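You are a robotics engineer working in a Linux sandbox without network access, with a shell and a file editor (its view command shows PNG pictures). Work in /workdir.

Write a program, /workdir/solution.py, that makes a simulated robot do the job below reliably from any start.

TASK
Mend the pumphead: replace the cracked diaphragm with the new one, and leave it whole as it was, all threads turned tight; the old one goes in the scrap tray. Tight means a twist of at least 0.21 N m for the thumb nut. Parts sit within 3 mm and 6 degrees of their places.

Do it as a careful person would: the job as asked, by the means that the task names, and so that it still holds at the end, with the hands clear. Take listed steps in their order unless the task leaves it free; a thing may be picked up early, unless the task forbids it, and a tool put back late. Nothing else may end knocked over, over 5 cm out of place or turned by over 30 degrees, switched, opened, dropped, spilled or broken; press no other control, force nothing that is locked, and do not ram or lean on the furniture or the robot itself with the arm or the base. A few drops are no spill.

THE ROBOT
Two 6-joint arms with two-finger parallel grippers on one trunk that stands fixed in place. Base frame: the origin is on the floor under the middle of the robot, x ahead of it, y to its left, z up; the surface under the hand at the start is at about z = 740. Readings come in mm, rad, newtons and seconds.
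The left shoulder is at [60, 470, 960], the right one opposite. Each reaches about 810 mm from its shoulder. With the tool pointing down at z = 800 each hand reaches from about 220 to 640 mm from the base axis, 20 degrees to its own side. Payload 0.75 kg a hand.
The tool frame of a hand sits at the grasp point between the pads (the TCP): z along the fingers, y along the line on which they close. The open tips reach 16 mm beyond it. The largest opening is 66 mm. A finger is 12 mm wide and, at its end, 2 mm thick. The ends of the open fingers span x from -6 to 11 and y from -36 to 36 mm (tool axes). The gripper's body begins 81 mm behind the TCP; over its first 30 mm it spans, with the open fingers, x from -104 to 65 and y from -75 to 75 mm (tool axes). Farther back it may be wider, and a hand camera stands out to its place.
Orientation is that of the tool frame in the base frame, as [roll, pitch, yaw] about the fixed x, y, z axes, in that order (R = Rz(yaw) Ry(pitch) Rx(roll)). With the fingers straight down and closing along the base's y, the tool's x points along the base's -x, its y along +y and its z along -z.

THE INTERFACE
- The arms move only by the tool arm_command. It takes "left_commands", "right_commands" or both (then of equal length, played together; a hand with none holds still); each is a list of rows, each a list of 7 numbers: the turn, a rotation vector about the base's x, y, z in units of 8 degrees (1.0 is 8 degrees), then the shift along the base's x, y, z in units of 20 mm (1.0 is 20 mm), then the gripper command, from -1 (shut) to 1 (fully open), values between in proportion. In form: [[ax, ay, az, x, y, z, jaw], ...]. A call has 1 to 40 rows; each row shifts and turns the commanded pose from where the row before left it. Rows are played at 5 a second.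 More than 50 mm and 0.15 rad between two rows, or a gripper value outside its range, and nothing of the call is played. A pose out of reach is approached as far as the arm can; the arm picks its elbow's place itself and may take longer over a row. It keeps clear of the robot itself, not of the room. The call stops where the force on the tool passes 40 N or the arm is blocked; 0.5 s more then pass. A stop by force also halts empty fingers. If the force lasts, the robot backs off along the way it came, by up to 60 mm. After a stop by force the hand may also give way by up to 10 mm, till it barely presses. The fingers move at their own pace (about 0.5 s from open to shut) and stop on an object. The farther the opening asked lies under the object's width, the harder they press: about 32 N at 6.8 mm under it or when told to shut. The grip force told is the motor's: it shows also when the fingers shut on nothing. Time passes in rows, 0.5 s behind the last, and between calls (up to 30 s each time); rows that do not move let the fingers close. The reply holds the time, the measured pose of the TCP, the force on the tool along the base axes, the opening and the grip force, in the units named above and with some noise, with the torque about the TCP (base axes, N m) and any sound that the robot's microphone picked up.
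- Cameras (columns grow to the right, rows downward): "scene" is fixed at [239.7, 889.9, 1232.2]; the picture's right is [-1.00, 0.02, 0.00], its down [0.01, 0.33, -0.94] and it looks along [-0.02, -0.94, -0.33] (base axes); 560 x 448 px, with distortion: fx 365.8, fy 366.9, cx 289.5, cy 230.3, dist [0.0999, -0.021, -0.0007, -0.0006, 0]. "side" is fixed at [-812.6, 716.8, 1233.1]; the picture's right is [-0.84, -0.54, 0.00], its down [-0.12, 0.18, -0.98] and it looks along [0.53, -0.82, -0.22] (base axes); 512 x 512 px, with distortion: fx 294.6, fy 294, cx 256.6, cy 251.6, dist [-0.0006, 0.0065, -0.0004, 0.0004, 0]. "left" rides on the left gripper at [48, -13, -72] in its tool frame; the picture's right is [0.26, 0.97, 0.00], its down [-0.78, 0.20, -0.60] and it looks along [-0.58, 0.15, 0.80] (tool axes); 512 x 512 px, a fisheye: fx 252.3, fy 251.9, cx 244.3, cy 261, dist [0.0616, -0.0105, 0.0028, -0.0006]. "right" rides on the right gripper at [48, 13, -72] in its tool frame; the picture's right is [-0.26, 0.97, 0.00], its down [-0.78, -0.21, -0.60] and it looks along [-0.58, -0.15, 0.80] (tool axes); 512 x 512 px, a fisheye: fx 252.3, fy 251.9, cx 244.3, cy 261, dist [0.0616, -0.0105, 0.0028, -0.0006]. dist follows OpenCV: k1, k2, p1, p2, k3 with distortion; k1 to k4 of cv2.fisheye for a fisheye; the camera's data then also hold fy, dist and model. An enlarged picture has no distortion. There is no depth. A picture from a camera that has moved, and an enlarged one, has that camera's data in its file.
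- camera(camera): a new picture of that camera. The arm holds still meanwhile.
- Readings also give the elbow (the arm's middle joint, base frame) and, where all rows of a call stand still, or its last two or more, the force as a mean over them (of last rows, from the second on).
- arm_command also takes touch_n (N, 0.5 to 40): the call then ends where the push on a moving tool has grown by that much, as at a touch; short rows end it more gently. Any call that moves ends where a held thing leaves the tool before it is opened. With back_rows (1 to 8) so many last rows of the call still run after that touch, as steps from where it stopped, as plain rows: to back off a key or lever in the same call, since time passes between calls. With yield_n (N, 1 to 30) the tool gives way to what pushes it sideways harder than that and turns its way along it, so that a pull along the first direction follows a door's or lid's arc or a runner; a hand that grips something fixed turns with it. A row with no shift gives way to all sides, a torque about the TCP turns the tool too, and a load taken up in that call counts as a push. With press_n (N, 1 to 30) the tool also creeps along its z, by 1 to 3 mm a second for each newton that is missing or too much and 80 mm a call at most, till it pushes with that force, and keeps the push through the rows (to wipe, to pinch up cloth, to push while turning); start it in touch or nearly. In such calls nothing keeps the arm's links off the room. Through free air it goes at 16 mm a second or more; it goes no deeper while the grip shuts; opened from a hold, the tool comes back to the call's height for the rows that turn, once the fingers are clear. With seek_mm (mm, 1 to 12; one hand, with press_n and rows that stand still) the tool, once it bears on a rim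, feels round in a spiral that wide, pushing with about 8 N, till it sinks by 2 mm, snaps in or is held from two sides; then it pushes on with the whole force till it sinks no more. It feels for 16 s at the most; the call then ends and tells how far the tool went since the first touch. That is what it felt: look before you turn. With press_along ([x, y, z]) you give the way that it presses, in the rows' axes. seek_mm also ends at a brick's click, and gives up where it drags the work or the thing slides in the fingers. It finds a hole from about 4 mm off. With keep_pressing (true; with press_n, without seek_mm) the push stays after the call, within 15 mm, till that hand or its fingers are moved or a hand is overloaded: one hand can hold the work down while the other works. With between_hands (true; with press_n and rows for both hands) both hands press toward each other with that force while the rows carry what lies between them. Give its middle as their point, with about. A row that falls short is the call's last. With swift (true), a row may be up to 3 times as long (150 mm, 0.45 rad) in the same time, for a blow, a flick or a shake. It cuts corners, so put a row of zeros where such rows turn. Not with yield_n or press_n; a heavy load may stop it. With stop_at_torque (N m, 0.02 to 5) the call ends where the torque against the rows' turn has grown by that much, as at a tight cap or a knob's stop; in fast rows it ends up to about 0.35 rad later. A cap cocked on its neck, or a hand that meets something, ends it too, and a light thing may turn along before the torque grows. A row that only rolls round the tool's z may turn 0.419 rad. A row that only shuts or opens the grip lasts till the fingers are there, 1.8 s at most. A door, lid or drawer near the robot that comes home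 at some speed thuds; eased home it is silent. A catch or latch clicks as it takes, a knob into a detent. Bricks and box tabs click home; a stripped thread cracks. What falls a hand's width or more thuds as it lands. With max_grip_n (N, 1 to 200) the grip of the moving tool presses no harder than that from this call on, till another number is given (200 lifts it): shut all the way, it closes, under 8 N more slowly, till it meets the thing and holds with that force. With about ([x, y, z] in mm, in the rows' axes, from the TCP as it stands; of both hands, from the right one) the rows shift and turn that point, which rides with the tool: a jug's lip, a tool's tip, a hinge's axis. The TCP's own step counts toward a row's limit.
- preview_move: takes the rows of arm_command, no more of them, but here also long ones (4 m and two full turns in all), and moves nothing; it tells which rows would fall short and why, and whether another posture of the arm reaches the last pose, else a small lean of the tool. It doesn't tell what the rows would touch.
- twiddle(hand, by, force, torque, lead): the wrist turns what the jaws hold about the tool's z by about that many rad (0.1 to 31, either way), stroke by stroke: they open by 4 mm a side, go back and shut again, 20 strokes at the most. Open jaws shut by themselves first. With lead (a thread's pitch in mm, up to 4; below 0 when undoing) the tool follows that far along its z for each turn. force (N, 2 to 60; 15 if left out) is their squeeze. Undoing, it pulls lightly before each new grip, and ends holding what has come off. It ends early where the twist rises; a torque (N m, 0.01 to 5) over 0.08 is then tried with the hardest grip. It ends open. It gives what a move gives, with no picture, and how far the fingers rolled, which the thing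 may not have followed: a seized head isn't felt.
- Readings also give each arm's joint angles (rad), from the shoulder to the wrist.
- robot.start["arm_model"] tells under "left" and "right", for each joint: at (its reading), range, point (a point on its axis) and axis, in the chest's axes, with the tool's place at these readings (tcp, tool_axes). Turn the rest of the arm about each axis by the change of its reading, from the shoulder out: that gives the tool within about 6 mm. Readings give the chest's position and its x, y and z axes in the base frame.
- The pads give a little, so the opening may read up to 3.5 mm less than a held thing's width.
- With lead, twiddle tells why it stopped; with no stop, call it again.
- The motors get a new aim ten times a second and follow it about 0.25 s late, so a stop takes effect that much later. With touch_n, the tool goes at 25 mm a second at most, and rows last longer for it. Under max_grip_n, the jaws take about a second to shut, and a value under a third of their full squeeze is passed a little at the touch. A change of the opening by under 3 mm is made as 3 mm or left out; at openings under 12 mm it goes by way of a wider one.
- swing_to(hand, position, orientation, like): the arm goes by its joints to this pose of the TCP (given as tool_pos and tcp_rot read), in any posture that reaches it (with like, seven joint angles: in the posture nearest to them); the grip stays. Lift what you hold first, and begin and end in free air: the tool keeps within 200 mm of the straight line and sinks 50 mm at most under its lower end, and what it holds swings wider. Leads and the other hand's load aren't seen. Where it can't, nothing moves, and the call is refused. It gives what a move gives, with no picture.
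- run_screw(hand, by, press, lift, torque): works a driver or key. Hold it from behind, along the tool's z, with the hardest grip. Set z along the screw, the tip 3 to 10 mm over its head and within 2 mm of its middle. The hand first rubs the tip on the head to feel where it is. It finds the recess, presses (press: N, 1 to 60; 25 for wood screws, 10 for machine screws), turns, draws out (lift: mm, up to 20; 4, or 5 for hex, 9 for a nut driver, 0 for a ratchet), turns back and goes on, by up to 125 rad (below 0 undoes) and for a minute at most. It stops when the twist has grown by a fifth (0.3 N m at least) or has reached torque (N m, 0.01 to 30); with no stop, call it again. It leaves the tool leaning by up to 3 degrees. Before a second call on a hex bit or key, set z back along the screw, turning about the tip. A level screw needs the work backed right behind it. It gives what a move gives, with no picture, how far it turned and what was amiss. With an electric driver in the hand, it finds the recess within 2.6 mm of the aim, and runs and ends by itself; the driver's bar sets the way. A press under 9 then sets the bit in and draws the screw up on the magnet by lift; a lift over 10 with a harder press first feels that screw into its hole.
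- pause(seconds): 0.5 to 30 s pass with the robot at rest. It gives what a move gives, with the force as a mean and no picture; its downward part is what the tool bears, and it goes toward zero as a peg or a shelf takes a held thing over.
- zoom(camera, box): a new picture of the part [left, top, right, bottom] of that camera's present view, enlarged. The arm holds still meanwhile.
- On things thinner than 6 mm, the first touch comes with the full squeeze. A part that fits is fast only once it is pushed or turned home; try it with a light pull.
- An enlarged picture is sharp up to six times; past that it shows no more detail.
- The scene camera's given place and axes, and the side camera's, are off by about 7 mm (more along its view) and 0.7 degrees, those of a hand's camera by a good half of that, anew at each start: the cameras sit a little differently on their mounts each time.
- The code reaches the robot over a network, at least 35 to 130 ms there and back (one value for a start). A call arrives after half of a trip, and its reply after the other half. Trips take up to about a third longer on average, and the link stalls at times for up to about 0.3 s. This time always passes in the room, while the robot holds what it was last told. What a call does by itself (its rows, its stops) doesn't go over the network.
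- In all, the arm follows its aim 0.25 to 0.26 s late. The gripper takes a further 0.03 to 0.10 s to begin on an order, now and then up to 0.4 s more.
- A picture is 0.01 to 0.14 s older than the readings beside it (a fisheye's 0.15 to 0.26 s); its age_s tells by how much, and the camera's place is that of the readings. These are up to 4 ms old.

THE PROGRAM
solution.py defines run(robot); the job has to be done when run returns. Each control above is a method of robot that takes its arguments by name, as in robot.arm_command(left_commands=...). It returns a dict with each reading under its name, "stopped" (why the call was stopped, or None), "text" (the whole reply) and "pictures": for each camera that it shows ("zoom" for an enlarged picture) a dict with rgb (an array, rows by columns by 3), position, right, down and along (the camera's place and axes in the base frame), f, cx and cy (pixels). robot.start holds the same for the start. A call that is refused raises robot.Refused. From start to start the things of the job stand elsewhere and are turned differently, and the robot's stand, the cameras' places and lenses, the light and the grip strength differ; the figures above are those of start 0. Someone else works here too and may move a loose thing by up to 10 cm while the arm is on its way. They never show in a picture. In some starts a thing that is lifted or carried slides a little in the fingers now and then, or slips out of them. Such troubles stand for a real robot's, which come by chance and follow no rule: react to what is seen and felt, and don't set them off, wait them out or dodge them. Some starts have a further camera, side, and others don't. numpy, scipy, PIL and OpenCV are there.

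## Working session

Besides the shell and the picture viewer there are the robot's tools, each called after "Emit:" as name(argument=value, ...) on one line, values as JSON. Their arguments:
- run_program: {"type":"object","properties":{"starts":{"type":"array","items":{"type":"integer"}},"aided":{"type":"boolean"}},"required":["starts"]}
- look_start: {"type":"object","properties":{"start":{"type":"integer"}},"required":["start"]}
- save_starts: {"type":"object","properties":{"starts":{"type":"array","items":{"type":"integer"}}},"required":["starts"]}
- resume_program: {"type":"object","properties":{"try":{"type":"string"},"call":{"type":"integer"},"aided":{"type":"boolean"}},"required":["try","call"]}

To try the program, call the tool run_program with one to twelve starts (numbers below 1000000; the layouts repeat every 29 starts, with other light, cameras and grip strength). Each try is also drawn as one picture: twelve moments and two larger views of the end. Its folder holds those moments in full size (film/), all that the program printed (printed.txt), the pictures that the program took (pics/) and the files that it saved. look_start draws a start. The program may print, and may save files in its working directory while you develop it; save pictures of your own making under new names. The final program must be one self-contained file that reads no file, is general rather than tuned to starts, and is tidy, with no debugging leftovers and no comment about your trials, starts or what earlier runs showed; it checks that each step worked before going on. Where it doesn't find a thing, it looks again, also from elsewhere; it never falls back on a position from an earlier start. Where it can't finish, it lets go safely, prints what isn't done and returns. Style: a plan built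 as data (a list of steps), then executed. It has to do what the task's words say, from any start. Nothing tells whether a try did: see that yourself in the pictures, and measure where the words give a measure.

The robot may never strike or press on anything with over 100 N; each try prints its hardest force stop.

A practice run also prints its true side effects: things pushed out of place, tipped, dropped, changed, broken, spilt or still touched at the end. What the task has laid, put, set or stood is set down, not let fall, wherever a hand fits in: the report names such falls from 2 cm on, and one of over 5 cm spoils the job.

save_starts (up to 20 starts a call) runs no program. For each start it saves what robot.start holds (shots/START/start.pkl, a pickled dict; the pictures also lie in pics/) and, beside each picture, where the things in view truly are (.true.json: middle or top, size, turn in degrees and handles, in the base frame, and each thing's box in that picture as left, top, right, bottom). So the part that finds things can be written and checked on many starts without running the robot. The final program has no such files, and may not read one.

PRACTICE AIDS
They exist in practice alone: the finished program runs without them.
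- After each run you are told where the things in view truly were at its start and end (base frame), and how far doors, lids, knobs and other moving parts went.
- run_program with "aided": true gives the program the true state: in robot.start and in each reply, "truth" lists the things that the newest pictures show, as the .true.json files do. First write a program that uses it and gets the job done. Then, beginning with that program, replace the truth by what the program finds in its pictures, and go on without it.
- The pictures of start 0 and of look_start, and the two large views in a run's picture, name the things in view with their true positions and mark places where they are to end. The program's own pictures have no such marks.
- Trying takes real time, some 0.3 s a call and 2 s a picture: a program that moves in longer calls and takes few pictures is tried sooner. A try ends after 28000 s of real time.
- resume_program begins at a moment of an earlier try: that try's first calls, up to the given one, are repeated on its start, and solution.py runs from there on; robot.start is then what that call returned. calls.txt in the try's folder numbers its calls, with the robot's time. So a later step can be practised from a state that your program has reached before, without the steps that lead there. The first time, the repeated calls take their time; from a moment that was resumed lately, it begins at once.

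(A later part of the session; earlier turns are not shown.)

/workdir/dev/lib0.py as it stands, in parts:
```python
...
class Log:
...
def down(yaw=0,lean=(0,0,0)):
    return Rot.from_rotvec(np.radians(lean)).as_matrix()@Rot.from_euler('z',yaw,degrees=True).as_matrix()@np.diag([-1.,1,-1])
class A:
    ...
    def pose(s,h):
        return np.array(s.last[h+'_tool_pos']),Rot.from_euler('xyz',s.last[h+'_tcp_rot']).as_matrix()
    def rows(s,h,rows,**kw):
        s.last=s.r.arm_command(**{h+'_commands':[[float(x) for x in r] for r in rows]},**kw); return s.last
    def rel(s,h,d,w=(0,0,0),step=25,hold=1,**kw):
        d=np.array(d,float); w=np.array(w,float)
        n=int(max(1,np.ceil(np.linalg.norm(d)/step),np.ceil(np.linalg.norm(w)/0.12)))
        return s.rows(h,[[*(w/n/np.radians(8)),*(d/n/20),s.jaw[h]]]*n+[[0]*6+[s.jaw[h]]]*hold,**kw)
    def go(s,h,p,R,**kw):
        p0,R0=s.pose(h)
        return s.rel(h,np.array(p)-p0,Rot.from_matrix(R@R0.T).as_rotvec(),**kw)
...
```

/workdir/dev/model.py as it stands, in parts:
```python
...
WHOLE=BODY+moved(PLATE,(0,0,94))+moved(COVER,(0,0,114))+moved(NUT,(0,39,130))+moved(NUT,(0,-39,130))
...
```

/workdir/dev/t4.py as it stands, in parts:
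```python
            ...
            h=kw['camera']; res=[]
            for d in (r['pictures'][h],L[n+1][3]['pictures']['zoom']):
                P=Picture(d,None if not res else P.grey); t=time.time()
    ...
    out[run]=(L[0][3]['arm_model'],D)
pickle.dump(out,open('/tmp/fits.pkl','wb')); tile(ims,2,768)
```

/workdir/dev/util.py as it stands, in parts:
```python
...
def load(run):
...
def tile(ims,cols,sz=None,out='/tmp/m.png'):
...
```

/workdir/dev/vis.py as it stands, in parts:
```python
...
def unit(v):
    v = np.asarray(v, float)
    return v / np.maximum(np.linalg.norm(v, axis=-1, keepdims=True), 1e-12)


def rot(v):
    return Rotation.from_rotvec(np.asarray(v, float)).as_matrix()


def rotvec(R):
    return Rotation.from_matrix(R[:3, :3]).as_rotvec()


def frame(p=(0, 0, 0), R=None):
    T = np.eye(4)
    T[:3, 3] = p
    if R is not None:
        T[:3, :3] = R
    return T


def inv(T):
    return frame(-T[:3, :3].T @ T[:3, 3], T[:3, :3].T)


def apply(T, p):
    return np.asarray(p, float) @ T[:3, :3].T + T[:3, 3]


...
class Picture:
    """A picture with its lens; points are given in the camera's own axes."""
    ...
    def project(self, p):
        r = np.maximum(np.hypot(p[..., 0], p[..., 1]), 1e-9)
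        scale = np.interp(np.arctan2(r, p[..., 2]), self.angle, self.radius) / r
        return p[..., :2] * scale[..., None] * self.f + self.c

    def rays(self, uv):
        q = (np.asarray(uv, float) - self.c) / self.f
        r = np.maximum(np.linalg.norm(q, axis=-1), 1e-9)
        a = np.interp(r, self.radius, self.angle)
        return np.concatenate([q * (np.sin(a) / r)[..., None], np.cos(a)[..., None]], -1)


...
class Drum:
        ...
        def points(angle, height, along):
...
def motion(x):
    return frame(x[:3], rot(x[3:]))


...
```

View /tmp/m.png

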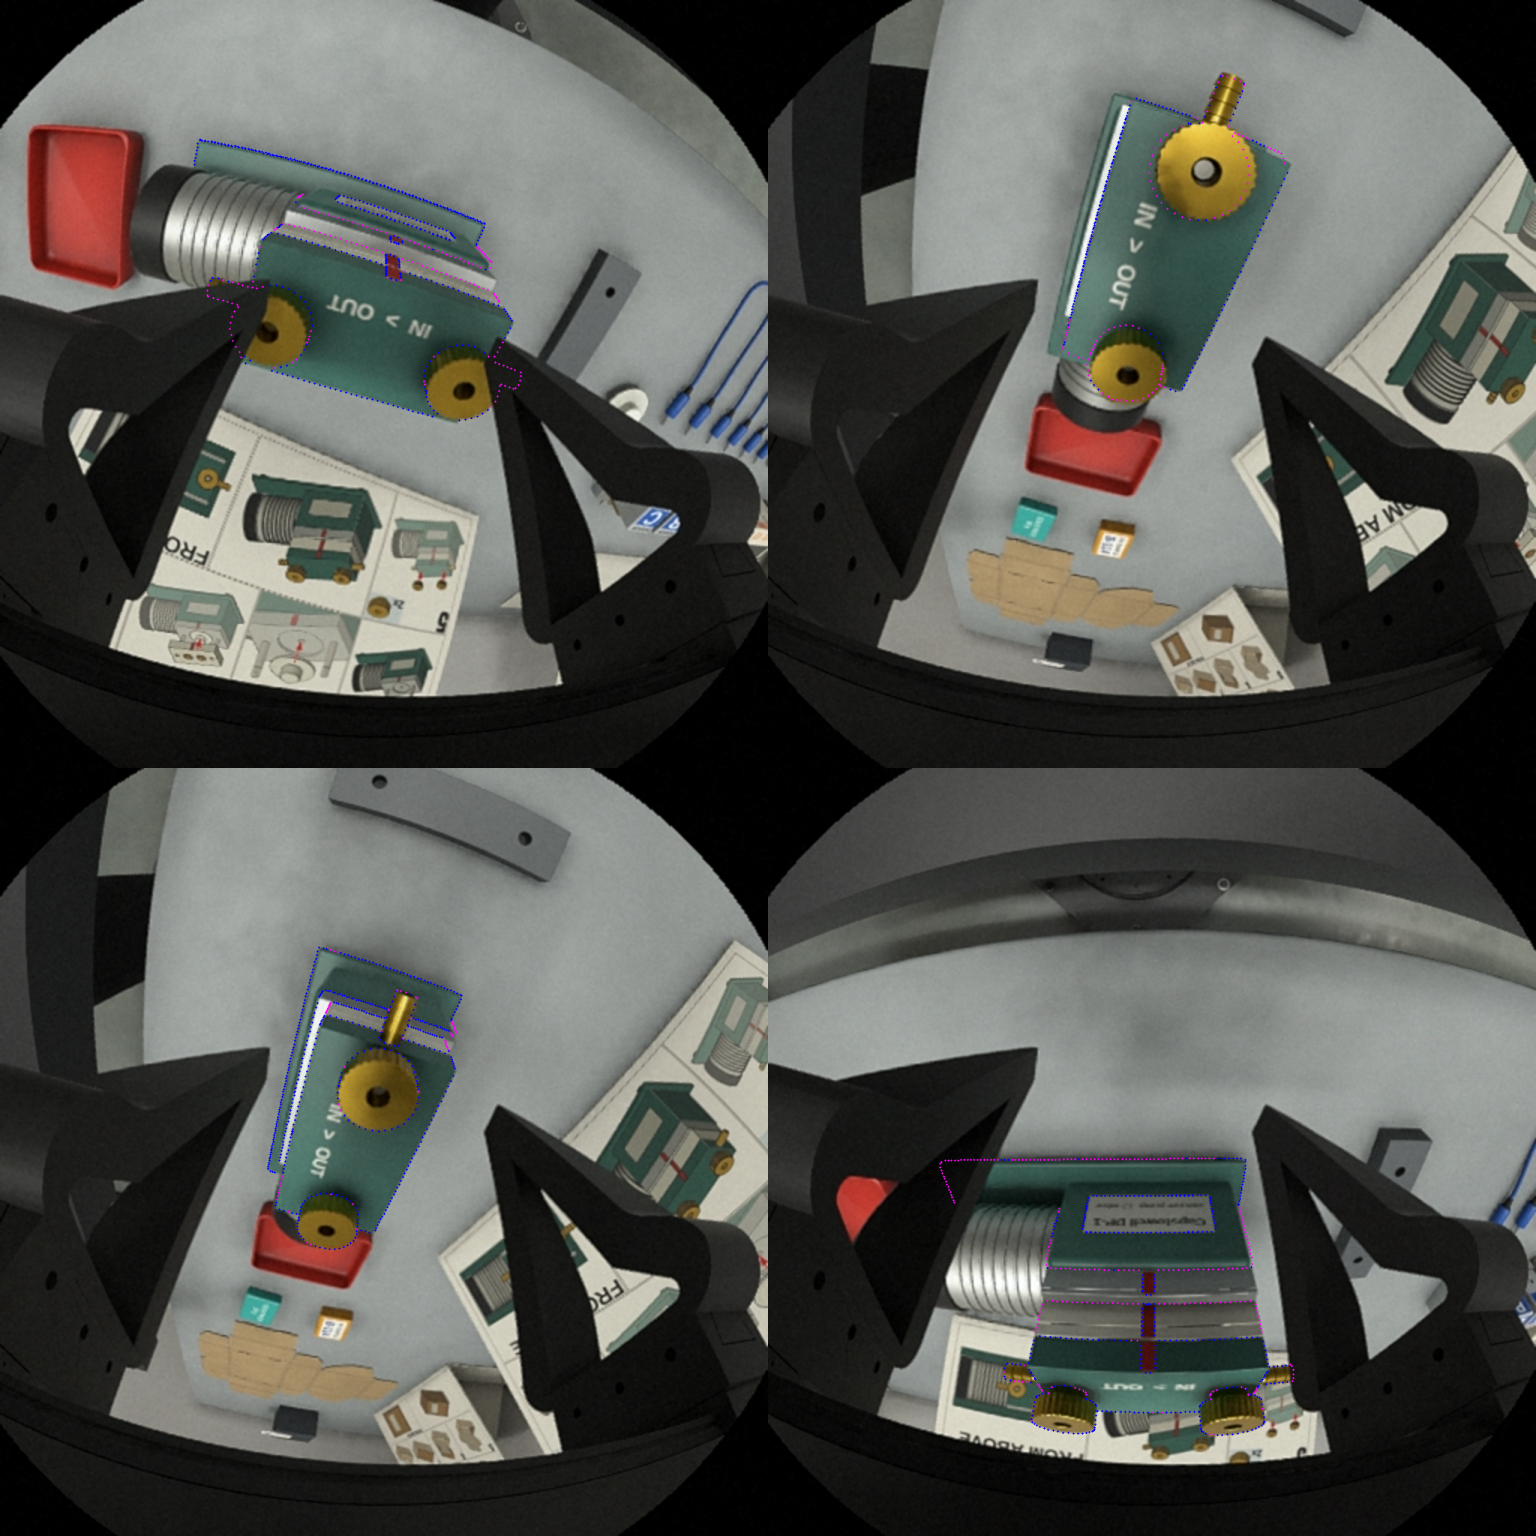

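```bash
cd /workdir/dev; cat > dims.py <<'E'
from model import *
def refine(items,solids,minn=150):
    """items: (pic, fit). Linear bundle over faces of the solids."""
    names=[]
    for i,s in enumerate(solids):
        names+= [(i,k,side) for k in range(3) for side in (0,1)] if isinstance(s,Box) else [(i,'r',0),(i,'s',0),(i,'s',1)]
    ix={n:k for k,n in enumerate(names)}; N=len(names); H=np.zeros((N,N)); g=np.zeros(N); cnt=np.zeros(N)
    for pic,F in items:
        ok=np.abs(F.miss)<2; p=F.points[ok]; n=F.normal[ok]; ow=F.owner[ok]; uv=pic.project(apply(F.pose,p)); e=((F.seen[ok]-uv)*n).sum(1)
        J=np.array([((pic.project(apply(F.pose@motion(d),p))-uv)*n).sum(1) for d in np.eye(6)*1e-4]).T/1e-4
        D=np.zeros((len(p),N))
        for i,s in enumerate(solids):
            m=ow==i
            if isinstance(s,Box):
                for k in range(3):
                    for side,v in enumerate((s.lo[k],s.hi[k])):
                        q=m&(np.abs(p[:,k]-v)<1e-6); D[q,ix[i,k,side]]=J[q,k]
            else:
                rad=unit(p[:,s.plane]-s.middle); D[m,ix[i,'r',0]]=(J[:,s.plane]*rad).sum(1)[m]
                for side in (0,1):
                    q=m&(np.abs(p[:,s.axis]-s.span[side])<1e-6); D[q,ix[i,'s',side]]=J[q,s.axis]
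        w=1/(1+(e/1.)**2); A=(J*w[:,None]); B=D*w[:,None]; r=e*w
        Pj=np.linalg.lstsq(A,np.c_[B,r],rcond=None)[0]; R=np.c_[B,r]-A@Pj
        H+=R[:,:-1].T@R[:,:-1]; g+=R[:,:-1].T@R[:,-1]; cnt+=(np.abs(D)>.2).sum(0)
    return names,H,g,cnt
def report(solids,names,H,g,cnt,fixed=()):
    pr=np.array([1e5 if n in fixed else 10 for n in names]); x=np.linalg.solve(H+np.diag(pr),g)
    for i,s in enumerate(solids):
        o=[]
        for n,v,c in zip(names,x,cnt):
            if n[0]==i and c>20:
                b=(s.lo,s.hi)[n[2]][n[1]] if isinstance(s,Box) else s.radius if n[1]=='r' else s.span[n[2]]
                o.append(f'{n[1]}:{b:g}->{b+v:.1f}')
        print(i,s.paint,' '.join(o))
E
cat > t5.py <<'E'
from dims import *; from util import *
out=pickle.load(open('/tmp/fits.pkl','rb')); items=[]
for run,(am,D) in out.items():
    L=load(run)
    for d in D:
        for j in (0,1):
            if d['fits'][j].share>.66:
                P=Picture(list(L[d['n']+j][3]['pictures'].values())[0]); P.rgb=P.cues=None; items.append((P,d['fits'][j]))
report(WHOLE,*refine(items,WHOLE),fixed=[(8,0,0),(8,0,1),(8,1,0),(8,1,1),(8,2,1)])
E
python3 t5.py
cat > kin.py <<'E'
from vis import *
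class Chain:
    def __init__(s,m,chest):
        s.keep=[0,1,3,4,5,6]; s.at=np.array(m['at'])[s.keep]; s.pt=np.array(m['point'])[s.keep]+chest; s.ax=unit(np.array(m['axis'])[s.keep])
        s.T=frame(np.array(m['tcp'])+chest,Rotation.from_matrix(np.array(m['tool_axes']).T).as_matrix())
    def fk(s,q):
        T=np.eye(4); P=[];A=[]
        for p,a,d in zip(s.pt,s.ax,q-s.at):
            P.append(apply(T,p)); A.append(T[:3,:3]@a); R=rot(a*d); T=T@frame(p-R@p,R)
        return T@s.T,np.array(P),np.array(A)
E
cat > t6.py <<'E'
from model import *; from util import *; from kin import *
np.set_printoptions(precision=2,suppress=True,linewidth=170)
out=pickle.load(open('/tmp/fits.pkl','rb'))
for run,(am,D) in out.items():
  for h in ('left','right'):
    K=Chain(am[h],np.array([0,0,960.])); rows=[]; fkerr=[]
    for d in D:
        if d['h']!=h: continue
        r=d['read']; q=np.array(r[h+'_joint angles'])[K.keep]; T,P,A=K.fk(q)
        Tt=frame(r[h+'_tool_pos'],Rotation.from_euler('xyz',r[h+'_tcp_rot']).as_matrix()); fkerr.append(T[:3,3]-Tt[:3,3])
        F=d['fits'][0]; C=d['O']@inv(F.pose); E=C@inv(d['told']); tp=Tt[:3,3]
        y=np.r_[apply(E,tp)-tp,rotvec(E)]
        Jq=np.r_[np.cross(A,tp-P).T,A.T]
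        R=Tt[:3,:3]; Jc=np.zeros((6,6)); Jc[:3,:3]=R; Jc[3:,3:]=R
        # gravity torque
        com=[(P[1]+P[2])/2,(P[2]+P[4])/2,P[4]*.5+tp*.5]; m=[.8,.7,.8]; first=[1,2,5]
        tau=np.array([sum(mm*9.81e-3*np.cross(c-P[j],[0,0,-1])@A[j] for c,mm,f in zip(com,m,first) if j<=f) for j in range(6)])
        Jb=np.eye(6); Jb[:3,3:]=np.cross(np.eye(3),tp-P[0]).T
        wr=np.r_[np.array(r[h+'_contact_force'])*1e-3,r[h+'_wrist_torque']]; fr=Jq.T@wr
        # info in these coordinates
        Ad=np.eye(6); Ad[:3,3:]=np.cross(np.eye(3),d['O'][:3,3]-tp).T
        I=Ad.T@F.information@Ad; S=np.linalg.inv(I)*4+np.diag([.2]*3+[.001]*3)**2
        rows.append((y,dict(q=Jq*.03,c=Jc*[4,4,4,.007,.007,.007],g=(Jq*tau)[:,1:5]*.005,b=Jb*[3,3,3,.01,.01,.01],f=(Jq*fr)*.005,s=Jq*(q-K.at)*.01),np.linalg.cholesky(np.linalg.inv(S)).T))
    print(run,h,'fk',np.mean(fkerr,0),np.std(fkerr,0))
    for keys in ('qc','qcg','qcb','qcs','qcgf'):
        w=np.ones(len(rows))
        for it in range(5):
            A=np.vstack([W@np.hstack([J[k] for k in keys])*ww for (y,J,W),ww in zip(rows,w)]); b=np.concatenate([W@y*ww for (y,J,W),ww in zip(rows,w)])
            x=np.linalg.solve(A.T@A+np.eye(A.shape[1]),A.T@b)
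            res=np.array([y-np.hstack([J[k] for k in keys])@x for y,J,W in rows]); chi=np.array([np.sum((W@e)**2) for e,(y,J,W) in zip(res,rows)]); w=1/np.sqrt(1+(chi/30)**2)
        print('  ',keys,'med chi %.1f'%np.median(chi),np.median(np.abs(res),0)*1.48*[1,1,1,57,57,57],'| q',x[:6]*.03*57.3,'c',x[6:12]*[4,4,4,.4,.4,.4],x[12:] if keys=='qcg' else '')
E
python3 t6.py
```

```text
0 1 0:-50->-49.9 0:50->50.2 1:-140->-140.3 1:60->60.1 2:5->6.0 2:10->9.9
1 1 0:-38->-37.8 0:38->37.8 1:-52->-51.8 1:52->51.7 2:77->76.6
2 5 0:-34->-33.8 0:34->33.8 1:-52->-52.1 1:52->52.1 2:78->77.9 2:94->94.1
3 5 0:-38.2->-38.2 0:-38->-38.2 1:-36->-35.5 1:36->35.4 2:26->26.2 2:56->56.6
4 3 0:-34.2->-34.1 0:-34->-34.0 1:-3->-3.0 1:3->3.0 2:79->78.7 2:93->93.2
5 5 
6 4 0:-28->-28.0 0:28->28.0 1:-52->-52.0 1:52->52.0 2:94->93.7 2:114->114.4
7 3 0:-28.2->-28.2 0:-28->-28.1 1:-3->-3.0 1:3->2.9 2:94.5->94.6
8 1 0:-28->-28.0 0:28->28.0 1:-52->-52.0 1:52->52.0 2:114->114.4 2:130->130.0
9 3 0:-28.2->-28.2 0:-28->-28.1 1:-3->-3.1 1:3->3.0 2:129.5->129.7
10 2 r:4.3->4.3 s:52->52.0 s:72->71.9
11 2 r:4.3->4.3 s:-72->-72.0 s:-52->-52.0
12 2 r:14.7->14.6 s:136->136.2 s:147->146.9
13 2 r:9->8.9 s:130->130.2
14 2 r:14.7->14.6 s:136->136.2 s:147->147.0
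15 2 r:9->8.9 s:130->130.2
005_start2 left fk [ 0.08  0.03 -0.13] [0.28 0.18 0.4 ]
   qc med chi 8.3 [0.56 0.76 0.87 0.22 0.15 0.06] | q [-0.38 -0.82  0.7   2.21 -1.14  1.98] c [ 0.29 -4.11 -4.65  0.35 -0.56 -0.14] 
   qcg med chi 5.5 [0.69 0.7  0.82 0.17 0.22 0.08] | q [-0.39 -1.44  0.88  2.21 -1.07  1.96] c [ 0.08 -4.12 -3.29  0.37 -0.48 -0.12] [ 0.23 -0.18  1.75  1.28]
   qcb med chi 3.1 [0.57 0.57 0.78 0.13 0.31 0.04] | q [-0.63 -1.03 -0.06  2.35 -1.06  1.7 ] c [-0.28 -4.11 -6.15  0.39 -0.43 -0.11] 
   qcs med chi 2.8 [0.62 0.6  0.68 0.17 0.23 0.14] | q [-0.46 -1.24  0.63  2.25 -0.98  1.97] c [-0.1  -4.08 -1.88  0.37 -0.52 -0.11] 
   qcgf med chi 4.6 [0.92 0.73 0.7  0.18 0.2  0.08] | q [-0.39 -1.38  0.81  2.2  -1.21  1.96] c [ 0.09 -4.11 -3.9   0.38 -0.48 -0.14] 
005_start2 right fk [-0.01  0.14  0.16] [0.24 0.19 0.32]
   qc med chi 7.6 [0.75 0.4  0.96 0.1  0.29 0.16] | q [ 1.13 -0.25  0.33 -2.53 -0.98  1.15] c [ 3.21 -1.86  0.11 -0.31 -0.4   0.05] 
   qcg med chi 6.9 [0.7  0.37 0.7  0.1  0.25 0.14] | q [ 1.13  0.26 -0.03 -2.53 -0.84  1.17] c [ 3.3  -1.87  0.41 -0.3  -0.47  0.05] [-0.2   0.19  1.8   0.29]
   qcb med chi 5.2 [0.53 0.43 1.   0.1  0.25 0.08] | q [ 0.73 -1.43  0.23 -2.38 -0.7   0.95] c [ 3.25 -1.84 -1.77 -0.3  -0.44  0.03] 
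   qcs med chi 4.2 [0.52 0.51 0.59 0.13 0.21 0.13] | q [ 1.1  -0.23  0.12 -2.53 -0.73  1.16] c [ 3.22 -1.9   1.19 -0.3  -0.5   0.06] 
   qcgf med chi 5.4 [0.76 0.38 0.71 0.09 0.21 0.14] | q [ 1.14  0.28 -0.04 -2.55 -0.85  1.16] c [ 3.28 -1.83  0.36 -0.3  -0.47  0.06] 
005_start1 left fk [0.06 0.03 0.05] [0.19 0.27 0.32]
   qc med chi 7.3 [0.73 0.45 0.79 0.09 0.3  0.19] | q [-0.98  0.   -0.03  1.32  1.   -0.26] c [ 4.01 -0.91 -3.65  0.12 -0.21  0.04] 
   qcg med chi 5.6 [0.63 0.58 0.51 0.11 0.26 0.24] | q [-0.98  0.46  0.9   1.33  0.85 -0.24] c [ 4.12 -0.88 -5.08  0.09 -0.27  0.03] [-0.18 -0.88 -1.03  0.11]
   qcb med chi 2.5 [0.62 0.46 0.72 0.13 0.23 0.05] | q [-0.43 -1.06  0.6   1.66  0.81  0.03] c [ 4.22 -1.12 -2.89  0.07 -0.31  0.01] 
   qcs med chi 4.9 [0.51 0.66 0.5  0.12 0.22 0.24] | q [-0.97  0.09  0.14  1.35  0.87 -0.22] c [ 4.22 -0.82 -5.9   0.07 -0.29  0.01] 
   qcgf med chi 5.3 [0.54 0.57 0.5  0.11 0.25 0.22] | q [-0.98  0.48  0.83  1.35  0.8  -0.24] c [ 4.16 -0.87 -5.47  0.08 -0.26  0.03] 
005_start1 right fk [-0.14 -0.05  0.05] [0.38 0.27 0.25]
   qc med chi 12.5 [1.11 1.04 0.87 0.25 0.3  0.2 ] | q [ 2.36 -0.83  1.24 -3.79 -3.34 -1.05] c [-1.97 -2.52 -0.62 -0.37  0.14 -0.07] 
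   qcg med chi 12.2 [1.12 1.   0.93 0.28 0.31 0.21] | q [ 2.35 -1.02  1.03 -3.78 -3.29 -1.06] c [-2.03 -2.48 -0.13 -0.37  0.15 -0.07] [ 0.08  0.19  1.44 -0.47]
   qcb med chi 6.1 [1.11 0.82 1.19 0.29 0.36 0.09] | q [ 1.34 -1.4  -0.17 -3.82 -2.38 -1.79] c [-2.2  -2.32 -2.29 -0.36  0.2  -0.11] 
   qcs med chi 9.2 [1.22 0.84 0.77 0.25 0.34 0.38] | q [ 2.28 -0.88  0.36 -3.85 -2.38 -1.12] c [-2.29 -2.19  4.41 -0.37  0.1  -0.07] 
   qcgf med chi 8.1 [0.87 1.13 1.01 0.26 0.33 0.24] | q [ 2.41 -0.71 -0.01 -3.86 -2.57 -1.01] c [-2.05 -2.18  3.08 -0.38  0.14 -0.09] 
005_start14 left fk [-0.06 -0.01  0.06] [0.19 0.23 0.37]
   qc med chi 12.7 [0.67 0.83 1.22 0.26 0.18 0.08] | q [-0.6  -1.13  0.93  2.69 -0.94  0.65] c [ 8.34 -2.85 -6.75 -0.34 -0.11 -0.06] 
   qcg med chi 8.7 [0.79 0.76 0.88 0.16 0.23 0.06] | q [-0.61 -2.41  1.13  2.68 -0.92  0.61] c [ 8.1  -2.9  -5.57 -0.33 -0.03 -0.05] [ 0.53 -0.16  1.56  1.68]
   qcb med chi 2.7 [0.34 0.36 0.88 0.11 0.2  0.07] | q [-0.8  -0.16 -0.23  2.8  -1.18  0.38] c [ 7.49 -2.76 -9.34 -0.3   0.03 -0.02] 
   qcs med chi 3.3 [0.57 0.89 0.95 0.15 0.2  0.1 ] | q [-0.65 -1.59  1.08  2.71 -1.08  0.6 ] c [ 7.78 -2.8  -5.08 -0.32 -0.06 -0.04] 
   qcgf med chi 4.2 [0.73 0.67 1.09 0.19 0.21 0.04] | q [-0.6  -2.33  1.    2.67 -1.1   0.62] c [ 7.99 -2.94 -6.24 -0.33 -0.03 -0.03] 
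005_start14 right fk [-0.07  0.04  0.17] [0.27 0.21 0.32]
   qc med chi 5.5 [0.93 0.6  0.79 0.13 0.15 0.19] | q [-0.94  0.33 -0.57  1.32  1.58  1.29] c [-2.21  1.53 -2.95 -0.17  0.22  0.06] 
   qcg med chi 4.5 [0.7  0.64 0.6  0.16 0.11 0.21] | q [-0.94  0.97 -0.37  1.32  1.65  1.3 ] c [-2.07  1.46 -3.47 -0.17  0.14  0.06] [-0.22 -0.36 -0.63  0.21]
   qcb med chi 3.5 [0.57 0.37 0.73 0.09 0.12 0.08] | q [-0.34 -0.43 -0.47  1.31  1.99  1.68] c [-1.98  1.57 -2.23 -0.19  0.12  0.07] 
   qcs med chi 4.7 [0.66 0.55 0.72 0.2  0.09 0.23] | q [-0.92  0.52 -0.71  1.29  1.75  1.31] c [-2.06  1.4  -3.9  -0.18  0.14  0.07] 
   qcgf med chi 4.0 [0.64 0.5  0.55 0.16 0.11 0.2 ] | q [-0.93  1.04 -0.58  1.31  1.66  1.3 ] c [-2.06  1.39 -3.51 -0.17  0.16  0.07] 
```

```bash
cd /workdir/dev; cat > t7.py <<'E'
from model import *; from util import *
L=load('005_start2'); ims=[]
for i,(n,name,kw,r) in enumerate(L):
    if name=='camera' and n in (25,29):
        print(n,L[i-1][3]['left_grip_width'])
        im=(255*(r['pictures']['left']['rgb']/255.)**.55)[150:480]; im=cv2.resize(im,None,fx=3,fy=3,interpolation=cv2.INTER_CUBIC); ims.append(im[:800])
tile(ims,1)
E
python3 t7.py
```

```text
25 66.0
29 25.0
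```

View /tmp/m.png

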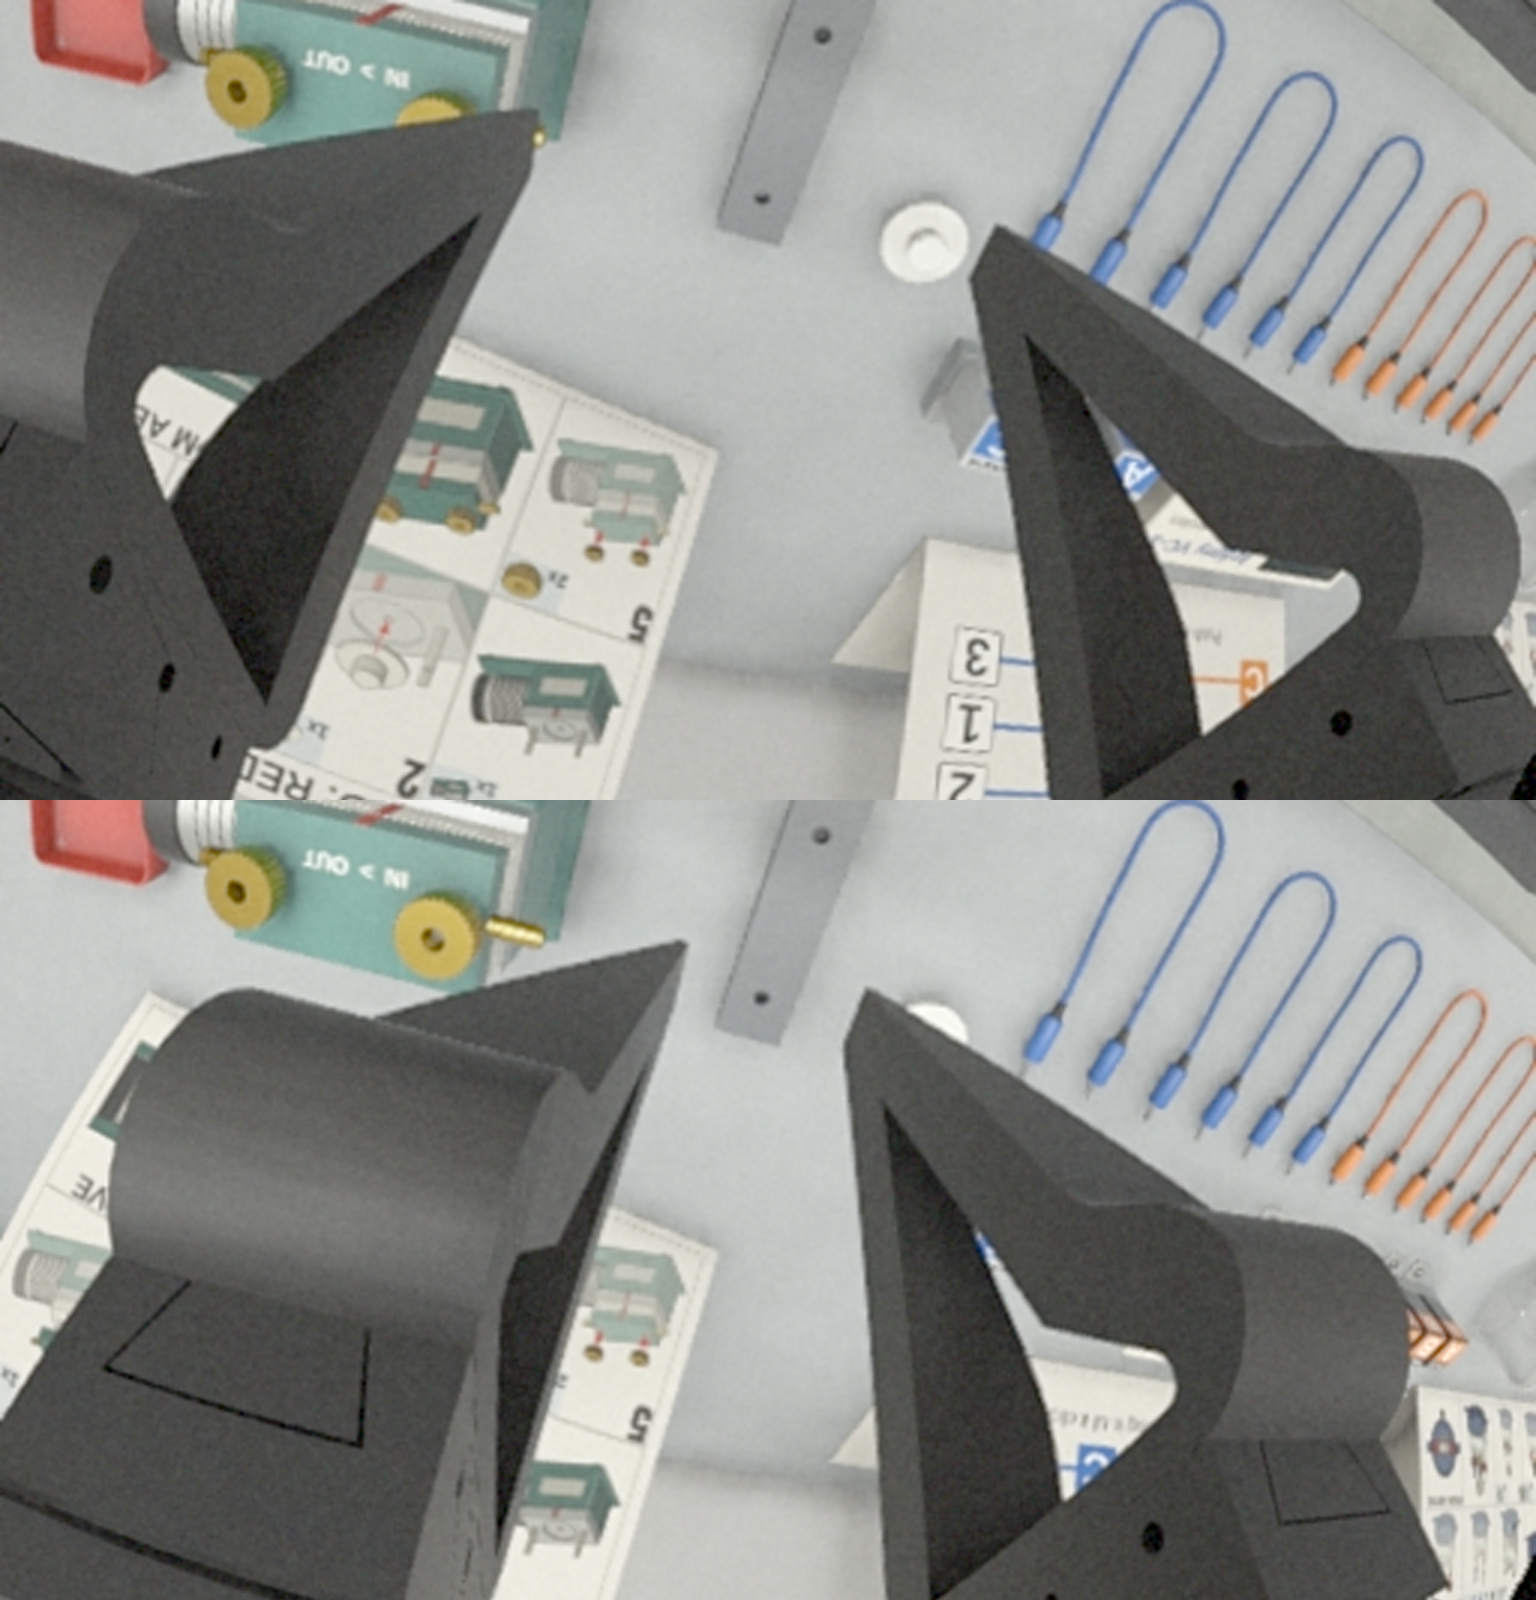

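```bash
cd /workdir/dev; cat > t8.py <<'E'
from model import *; from util import *
from scipy.optimize import least_squares
np.set_printoptions(precision=1,suppress=True,linewidth=170)
L=load('005_start2'); r=L[24][3]; P=Picture(L[25][3]['pictures']['left'])
T=frame(r['left_tool_pos'],Rotation.from_euler('xyz',r['left_tcp_rot']).as_matrix()); X=inv(T)@P.told
X=motion(np.r_[0,-4.1,0,np.radians([.37,-.48,-.12])])@X
u=lambda x,y:np.array([(x+.5)/3-.5,(y+.5)/3+149.5])
def ray(x,y): return X[:3,:3]@P.rays(u(x,y))
o=X[:3,3]; print(o)
def tri(obs):
    A=0;b=0
    for (x,y),dy in obs:
        d=ray(x,y); M=np.eye(3)-np.outer(d,d); A=A+M; b=b+M@(o-[0,dy,0])
    return np.linalg.solve(A,b)
print('tip near',tri([((997,225),33),((537,110),-33),((868,187),12.5),((687,140),-12.5)]),tri([((997,225),33),((868,187),12.5)]),tri([((537,110),-33),((687,140),-12.5)]))
print('tip far',tri([((969,277),33),((532,172),-33),((843,243),12.5),((677,200),-12.5)]))
def pl(x,y,v): d=ray(x,y); return o+d*(v-o[1])/d[1]
for p in [(1010,500),(1050,798),(1270,443),(1370,450),(1422,545),(1390,638),(1028,333),(1100,795)]: print(p,pl(*p,33))
for p in [(888,798),(1245,530),(1075,398),(1180,408),(1210,638),(1290,798)]: print(p,pl(*p,12.5))
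for p in [(440,365),(300,715),(250,750)]: print(p,pl(*p,-33))
print('knuckle outer',tri([((1492,635),33),((1378,637),12.5)]),tri([((1390,638),33),((1210,638),12.5)]))
def px(x,y,v): d=ray(x,y); return o+d*(v-o[2])/d[2]
for p in [(1340,440),(140,175),(1205,408),(378,218)]: print(p,[px(*p,z) for z in (-10,-20,-30)])
E
python3 t8.py
```

```text
[ 49.7 -16.7 -72.3]
tip near [10.6 -0.5 21. ] [10.1 -0.  22.1] [ 9.9 -0.7 22.5]
tip far [ 0.5 -0.1 22.6]
(1010, 500) [ -7.9  33.  -14.7]
(1050, 798) [-14.8  33.  -49.2]
(1270, 443) [ 24.6  33.  -37. ]
(1370, 450) [ 31.   33.  -44.2]
(1422, 545) [ 30.2  33.  -52. ]
(1390, 638) [ 24.9  33.  -55.4]
(1028, 333) [ 6.  33.   1.2]
(1100, 795) [ -7.4  33.  -51.8]
(888, 798) [ -9.7  12.5 -50.9]
(1245, 530) [ 31.5  12.5 -53.8]
(1075, 398) [ 25.3  12.5 -37.8]
(1180, 408) [ 31.7  12.5 -45.6]
(1210, 638) [ 27.   12.5 -56.8]
(1290, 798) [ 27.8  12.5 -65.4]
(440, 365) [ -1.1 -33.  -18.1]
(300, 715) [ -2.2 -33.  -54.1]
(250, 750) [  4.6 -33.  -59.4]
knuckle outer [ 21.3  25.9 -52.9] [ 21.3   7.3 -52.9]
(1340, 440) [array([  8.7,  84.7, -10. ]), array([ 15.3,  68.4, -20. ]), array([ 21.9,  52.1, -30. ])]
(140, 175) [array([  8. , -71.7, -10. ]), array([ 14.7, -62.8, -20. ]), array([ 21.4, -54. , -30. ])]
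(1205, 408) [array([  8.5,  55.2, -10. ]), array([ 15.1,  43.7, -20. ]), array([ 21.8,  32.1, -30. ])]
(378, 218) [array([  8.8, -42.5, -10. ]), array([ 15.4, -38.4, -20. ]), array([ 21.9, -34.2, -30. ])]
```

```bash
cd /workdir/dev; cat > t9.py <<'E'
from model import *; from util import *; from kin import *
np.set_printoptions(precision=2,suppress=True,linewidth=170)
def rd(r,h): return frame(r[h+'_tool_pos'],Rotation.from_euler('xyz',r[h+'_tcp_rot']).as_matrix())
out=pickle.load(open('/tmp/fits.pkl','rb'))
for run,(am,D) in out.items():
  for h in ('left','right'):
    A=[];b=[];Rs=[]
    for d in D:
        if d['h']==h: T=rd(d['read'],h); A.append(np.c_[T[:3,:3],np.eye(3)]); b.append(d['told'][:3,3]-T[:3,3]); Rs.append(rotvec(inv(T)@d['told']))
    x=np.linalg.lstsq(np.vstack(A),np.concatenate(b),rcond=None)[0]; print(h,x,np.std(np.vstack(A)@x-np.concatenate(b)),np.mean(Rs,0).round(4).tolist())
def ik(K,T,q):
    for i in range(30):
        F,P,A=K.fk(q); e=np.r_[T[:3,3]-F[:3,3],rotvec(T@inv(F))]; J=np.r_[np.cross(A,F[:3,3]-P).T,A.T]; q=q+np.clip(np.linalg.solve(J,e),-.2,.2)
    return q
np.set_printoptions(precision=1)
for run in ('005_start2','005_start14'):
  L=load(run); h='left'; K=Chain(L[0][3]['arm_model'][h],np.array([0,0,960.])); C=rd(L[0][3],h)
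  for n,name,kw,r in L:
    if name=='arm_command' and 'left_commands' in kw:
        for row in kw['left_commands']: C=frame(C[:3,3]+20*np.array(row[3:6]),rot(np.radians(8)*np.array(row[:3]))@C[:3,:3])
        q=np.array(r[h+'_joint angles'])[K.keep]; qm=ik(K,rd(r,h),q); qc=ik(K,C,q); F,P,A=K.fk(qm); J=np.r_[np.cross(A,F[:3,3]-P).T*1e-3,A.T]
        if n>33 and run=='005_start2' or n in (9,17,23): print(n,'dq',np.sign(qm-q0).astype(int),'lag mrad',(qc-qm)*1e3,'tau x10',10*J.T@np.r_[r[h+'_contact_force'],r[h+'_wrist_torque']],'mm',C[:3,3]-F[:3,3])
        q0=qm
E
python3 t9.py
```

```text
left [ 48.37 -12.84 -71.67  -0.47  -0.03   0.69] 0.14600468094047211 [-0.5435, -0.4183, 1.2644]
right [ 48.35  12.72 -72.33  -0.29   0.74   0.98] 0.16693111739443312 [-0.4487, -0.5817, 1.7595]
left [ 48.27 -12.86 -72.08  -0.07  -0.47   0.29] 0.1699075411944793 [-0.5441, -0.4186, 1.2647]
right [ 48.34  12.77 -72.4   -0.64  -0.2    0.82] 0.15859163584791947 [-0.4485, -0.5831, 1.7597]
left [ 46.63 -12.39 -70.78   0.3   -0.41  -0.68] 0.15904183593163845 [-0.5435, -0.4187, 1.2643]
right [ 48.29  12.73 -71.99  -0.55  -0.61   1.47] 0.15216449587247424 [-0.4477, -0.5819, 1.7594]
9 dq [-1  1 -1  1  1 -1] lag mrad [ 1.4  0.4  5.4 -2.5 -2.8  1.4] tau x10 [ -1.1  -5.9 -12.2  -1.1  -4.9  -0.2] mm [-0.4  0.4 -1.8]
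17 dq [ 1 -1  1 -1  1  1] lag mrad [ 1.3  0.4 -7.9 -1.7  4.8  1.4] tau x10 [-0.4  8.7 13.  -0.7  4.   0. ] mm [ 0.3 -0.7  2.2]
23 dq [-1 -1  1 -1 -1 -1] lag mrad [-0.9 -1.8 -2.9 -1.7  2.  -0.9] tau x10 [-0.2  4.3  5.7 -0.3  1.7  0. ] mm [0.6 0.4 1.6]
34 dq [ 1  1 -1 -1  1  1] lag mrad [-2.   2.9 -8.2  3.   1.7 -2.4] tau x10 [ 1.7  2.  11.6  1.2 10.6 -0. ] mm [ 1. -1.  1.]
37 dq [-1  1 -1  1 -1 -1] lag mrad [ -0.2   8.4 -12.    3.4  -3.9  -8.3] tau x10 [ 3.1 12.2 27.2  0.3 19.9  0.2] mm [ 1.2 -3.1 -0.8]
40 dq [-1  1 -1  1 -1 -1] lag mrad [  0.8  15.6 -29.8   2.3   9.1  -6.9] tau x10 [-3.4  9.7 27.8 -1.4 22.7  0.1] mm [ 1.6 -4.   0.5]
43 dq [-1  1 -1  1  1 -1] lag mrad [  1.1  -1.3  -3.  -11.4  -4.1   2.6] tau x10 [ 0.9 15.9 30.2 -0.2 23.3 -0. ] mm [ 2.2 -0.2  1.6]
46 dq [-1 -1  1 -1 -1 -1] lag mrad [  3.8 -29.9  44.3 -18.3 -36.2   4.2] tau x10 [  0.1  -7.  -12.2   0.1  -9.4   0.1] mm [0.8 1.5 3.3]
49 dq [ 1  1 -1  1 -1  1] lag mrad [  5.4 -26.7  28.  -15.4 -31.3   5.7] tau x10 [ 2.4 -2.5 -9.1  0.7 -7.9  0.1] mm [ 0.7 -1.1  7. ]
52 dq [-1 -1  1 -1 -1 -1] lag mrad [  5.2 -44.7  39.5 -22.5 -33.1   7. ] tau x10 [  1.3  -4.1 -27.6   1.1 -21.9   0.1] mm [ 0.1  2.7 11. ]
55 dq [-1 -1  1 -1 -1 -1] lag mrad [  3.1 -29.3  16.  -18.1 -25.6   9.2] tau x10 [  2.4  -6.5 -27.7   1.8 -17.3   0.3] mm [2.1 0.9 8.8]
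58 dq [ 1  1 -1  1  1 -1] lag mrad [  3.6 -13.7  23.   -8.4 -41.9  -1.1] tau x10 [ 1.6 10.4 28.4 -0.3 19.   0.1] mm [ 1.9 -2.5  0.1]
61 dq [ 1 -1  1 -1 -1 -1] lag mrad [ -0.6 -48.2  49.9  -1.5 -57.9  -5.7] tau x10 [ -1.1  -4.3 -25.6   0.1 -18.9   0. ] mm [0.3 0.6 8.8]
64 dq [ 1 -1  1 -1 -1  1] lag mrad [ 10.2 -27.2  20.8 -19.5 -20.2  15.1] tau x10 [  1.3   2.2 -21.5   0.8 -16.9  -0.2] mm [-1.3  1.5  4.9]
67 dq [ 1  1  1  1 -1  1] lag mrad [  9.1  19.   -1.7 -16.3  -7.4  22.3] tau x10 [ 0.1 -9.2 -9.6 -0.9 -1.3 -0.4] mm [-0.9 -0.3 -6.3]
70 dq [ 1  1 -1  1  1  1] lag mrad [  5.2  17.  -32.6  -3.9  16.    9.7] tau x10 [-1.3 10.7 26.3 -1.7 14.3 -0.4] mm [ 0.5 -5.8  0.6]
73 dq [-1 -1 -1 -1  1  1] lag mrad [ -2.6 -12.2 -25.6   5.7  13.5   2. ] tau x10 [ 0.3 18.2 13.4  1.2  1.4  0.2] mm [ 1.7 -2.  13.7]
76 dq [-1 -1  1 -1 -1  1] lag mrad [ -9.1 -13.5  23.9  20.4 -24.6  -7. ] tau x10 [ -0.1 -12.4 -16.9   0.1  -7.5  -0.3] mm [ 0.   0.8 -0.5]
79 dq [ 1  1 -1 -1 -1 -1] lag mrad [  3.7   4.8 -10.1  -7.8   0.4   2.7] tau x10 [-1.5  5.4 22.9  1.9 19.1 -0.2] mm [ 0.7 -2.2  0.9]
82 dq [-1  1 -1  1  1 -1] lag mrad [  7.2   5.3 -10.2  -2.2   3.2  -0.3] tau x10 [-3.8  5.1 21.2 -2.8 16.5  0.4] mm [-1.5 -3.1  0.1]
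85 dq [ 1  1 -1 -1  1  1] lag mrad [ 0.7  5.4 -7.9 -7.8  4.8  5.8] tau x10 [-0.   6.3 26.   2.2 21.4  0.1] mm [ 1.3  0.2 -0.3]
88 dq [ 1 -1  1  1 -1  1] lag mrad [  1.8 -30.7  10.7   2.6  -4.5   4.7] tau x10 [  2.9  -2.9 -25.3   0.9 -21.5   0.2] mm [-2.2  1.1 12.4]
91 dq [-1 -1  1  1  1 -1] lag mrad [ 18.2 -10.6  21.2 -10.8  -9.1  12. ] tau x10 [ -0.7  -0.9 -13.5  -1.2  -8.5  -0. ] mm [-3.6 -0.4 -4.3]
9 dq [-1 -1  1  1 -1 -1] lag mrad [-0.3  1.3  6.2 -1.2 -5.9 -0.3] tau x10 [ 1.9 -2.2 -8.   1.1 -3.8 -0. ] mm [ 0.3  0.2 -2.4]
17 dq [-1 -1 -1  1  1 -1] lag mrad [ 0.1  0.3 -5.5 -2.4  3.3  0.1] tau x10 [ 0.8  2.2  9.  -0.   5.1  0. ] mm [ 0.6 -0.1  1.5]
23 dq [-1  1 -1 -1 -1 -1] lag mrad [-2.3 -2.2 -1.1 -2.3  1.4 -0.3] tau x10 [ 0.2  2.6 -0.6 -0.3 -2.4  0. ] mm [1.  1.1 1.3]
```

```bash
cd /workdir; cat > dev/e2.py <<'E'
def run(robot):
    robot=Log(robot); a=A(robot)
    a.go('right',[250,-400,1050],down())
    h='left'
    a.rel(h,[30,0,-90]); a.rel(h,[0,0,0],hold=10)
    for d in ([0,-80,0],[0,80,0],[0,0,-60],[0,0,60],[60,0,0],[-60,0,0],[0,0,-10],[0,0,-10],[0,0,20]):
        a.rel(h,d); a.rel(h,[0,0,0],hold=5)
    for w in ([0,0,1],[0,0,-1],[0,0,-1],[0,0,1],[.2,0,0],[-.2,0,0],[0,.2,0],[0,-.2,0]):
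        a.rel(h,[0,0,0],w); a.rel(h,[0,0,0],hold=5)
    a.rel(h,[0,-80,0],[0,0,-1]);a.rel(h,[0,80,0],[0,0,1])
    a.rel(h,[0,-80,0],step=5);a.rel(h,[0,80,0],step=5)
    for p,yaw in (([382,60,930],-90),([382,10,930],-90),([300,150,850],-40)):
        for i in range(8): a.go(h,p,down(yaw))
E
cat dev/lib0.py dev/e2.py > solution.py
cat > dev/t10.py <<'E'
from model import *; from util import *; from kin import *
import sys
np.set_printoptions(precision=1,suppress=True,linewidth=170)
def rd(r,h): return frame(r[h+'_tool_pos'],Rotation.from_euler('xyz',r[h+'_tcp_rot']).as_matrix())
def ik(K,T,q):
    for i in range(30):
        F,P,A=K.fk(q); e=np.r_[T[:3,3]-F[:3,3],rotvec(T@inv(F))]; J=np.r_[np.cross(A,F[:3,3]-P).T,A.T]; q=q+np.clip(np.linalg.solve(J,e),-.2,.2)
    return q
L=load(sys.argv[1]); h='left'; K=Chain(L[0][3]['arm_model'][h],np.array([0,0,960.])); C=rd(L[0][3],h); q0=K.at
f=lambda v:' '.join('%4.0f'%x for x in v)
for n,name,kw,r in L:
    if name=='arm_command' and 'left_commands' in kw:
        for row in kw['left_commands']: C=frame(C[:3,3]+20*np.array(row[3:6]),rot(np.radians(8)*np.array(row[:3]))@C[:3,:3])
        q=np.array(r[h+'_joint angles'])[K.keep]; qm=ik(K,rd(r,h),q); qc=ik(K,C,q); F,P,A=K.fk(qm); s=np.sum(kw['left_commands'],0)
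        print(n,f(s[3:6]*20),f(s[:3]*8),'|dq',f((qm-q0)*1e3),'|lag',f((qc-qm)*1e3),'|',C[:3,3]-F[:3,3]); q0=qm
E
```

```text
(no output)
```

Emit:
run_program(starts=[2], aided=true)

```text
start 2: the program ran to its end; ended at 104 s after 65 calls; force stops 0; side effects: none; picture: runs/006_start2/film.png
truly, at the start (base frame, mm): new diaphragm middle [425.0, 283.0, 752.0], turned -121.0 degrees; valve plate middle [382.0, 20.0, 844.0], turned -90.0 degrees; head cover middle [382.0, 20.0, 862.0], turned -90.0 degrees; thumb nut middle [382.0, 59.0, 878.0], turned -90.0 degrees; thumb nut middle [382.0, -19.0, 878.0], turned -90.0 degrees; scrap tray top [392.0, -215.0, 744.0], turned 90.0 degrees; spare pump middle [382.0, -20.0, 810.0], turned -90.0 degrees; spares block middle [382.0, 190.0, 748.0], turned -90.0 degrees; scrap tray middle [392.0, -215.0, 752.0], turned -90.0 degrees; blue plug middle [403.0, 349.0, 746.0], turned 90.0 degrees; blue lead middle [309.0, 373.0, 743.0]; blue plug middle [403.0, 396.0, 746.0], turned 90.0 degrees; leaflet middle [670.0, -2.0, 873.0], turned -101.0 degrees; cold pack middle [352.0, -390.0, 748.0], turned -95.0 degrees; blue plug middle [403.0, 444.0, 746.0], turned 90.0 degrees; sample case middle [462.0, -390.0, 749.0], turned -86.0 degrees
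truly, at the end (base frame, mm): new diaphragm middle [425.0, 283.0, 752.0], turned -121.0 degrees; valve plate middle [382.0, 20.0, 844.0], turned -90.0 degrees; head cover middle [382.0, 20.0, 862.0], turned -90.0 degrees; thumb nut middle [382.0, 59.0, 878.0], turned -90.0 degrees; thumb nut middle [382.0, -19.0, 878.0], turned -90.0 degrees; scrap tray top [392.0, -215.0, 744.0], turned 90.0 degrees; spares block middle [382.0, 190.0, 748.0], turned -90.0 degrees; spare pump middle [382.0, -20.0, 810.0], turned -90.0 degrees; blue lead middle [309.0, 373.0, 743.0]; blue plug middle [403.0, 349.0, 746.0], turned 90.0 degrees; blue plug middle [403.0, 396.0, 746.0], turned 90.0 degrees; cold pack middle [352.0, -390.0, 748.0], turned -95.0 degrees; blue plug middle [403.0, 444.0, 746.0], turned 90.0 degrees; blue lead middle [309.0, 468.0, 743.0]; brown mailer left inner wall middle [369.0, -506.0, 741.0], turned to 0.0 degrees (shut 90.0, open 0.0); brown mailer left wall top middle [369.0, -540.0, 741.0], turned to 0.0 degrees (shut 90.0, open 0.0)
truly, parts that move: brown mailer left inner wall turns from 90 (shut) to 0 (open) degrees: 0 at the start, 0 to 0 on the way, 0 at the end; brown mailer left wall top turns from 90 (shut) to 0 (open) degrees: 0 at the start, 0 to 0 on the way, 0 at the end; brown mailer left front ear turns from 90 (shut) to 0 (open) degrees: -0 at the start, -0 to -0 on the way, -0 at the end; brown mailer left outer wall turns from 90 (shut) to 0 (open) degrees: -0 at the start, -0 to -0 on the way, -0 at the end
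```

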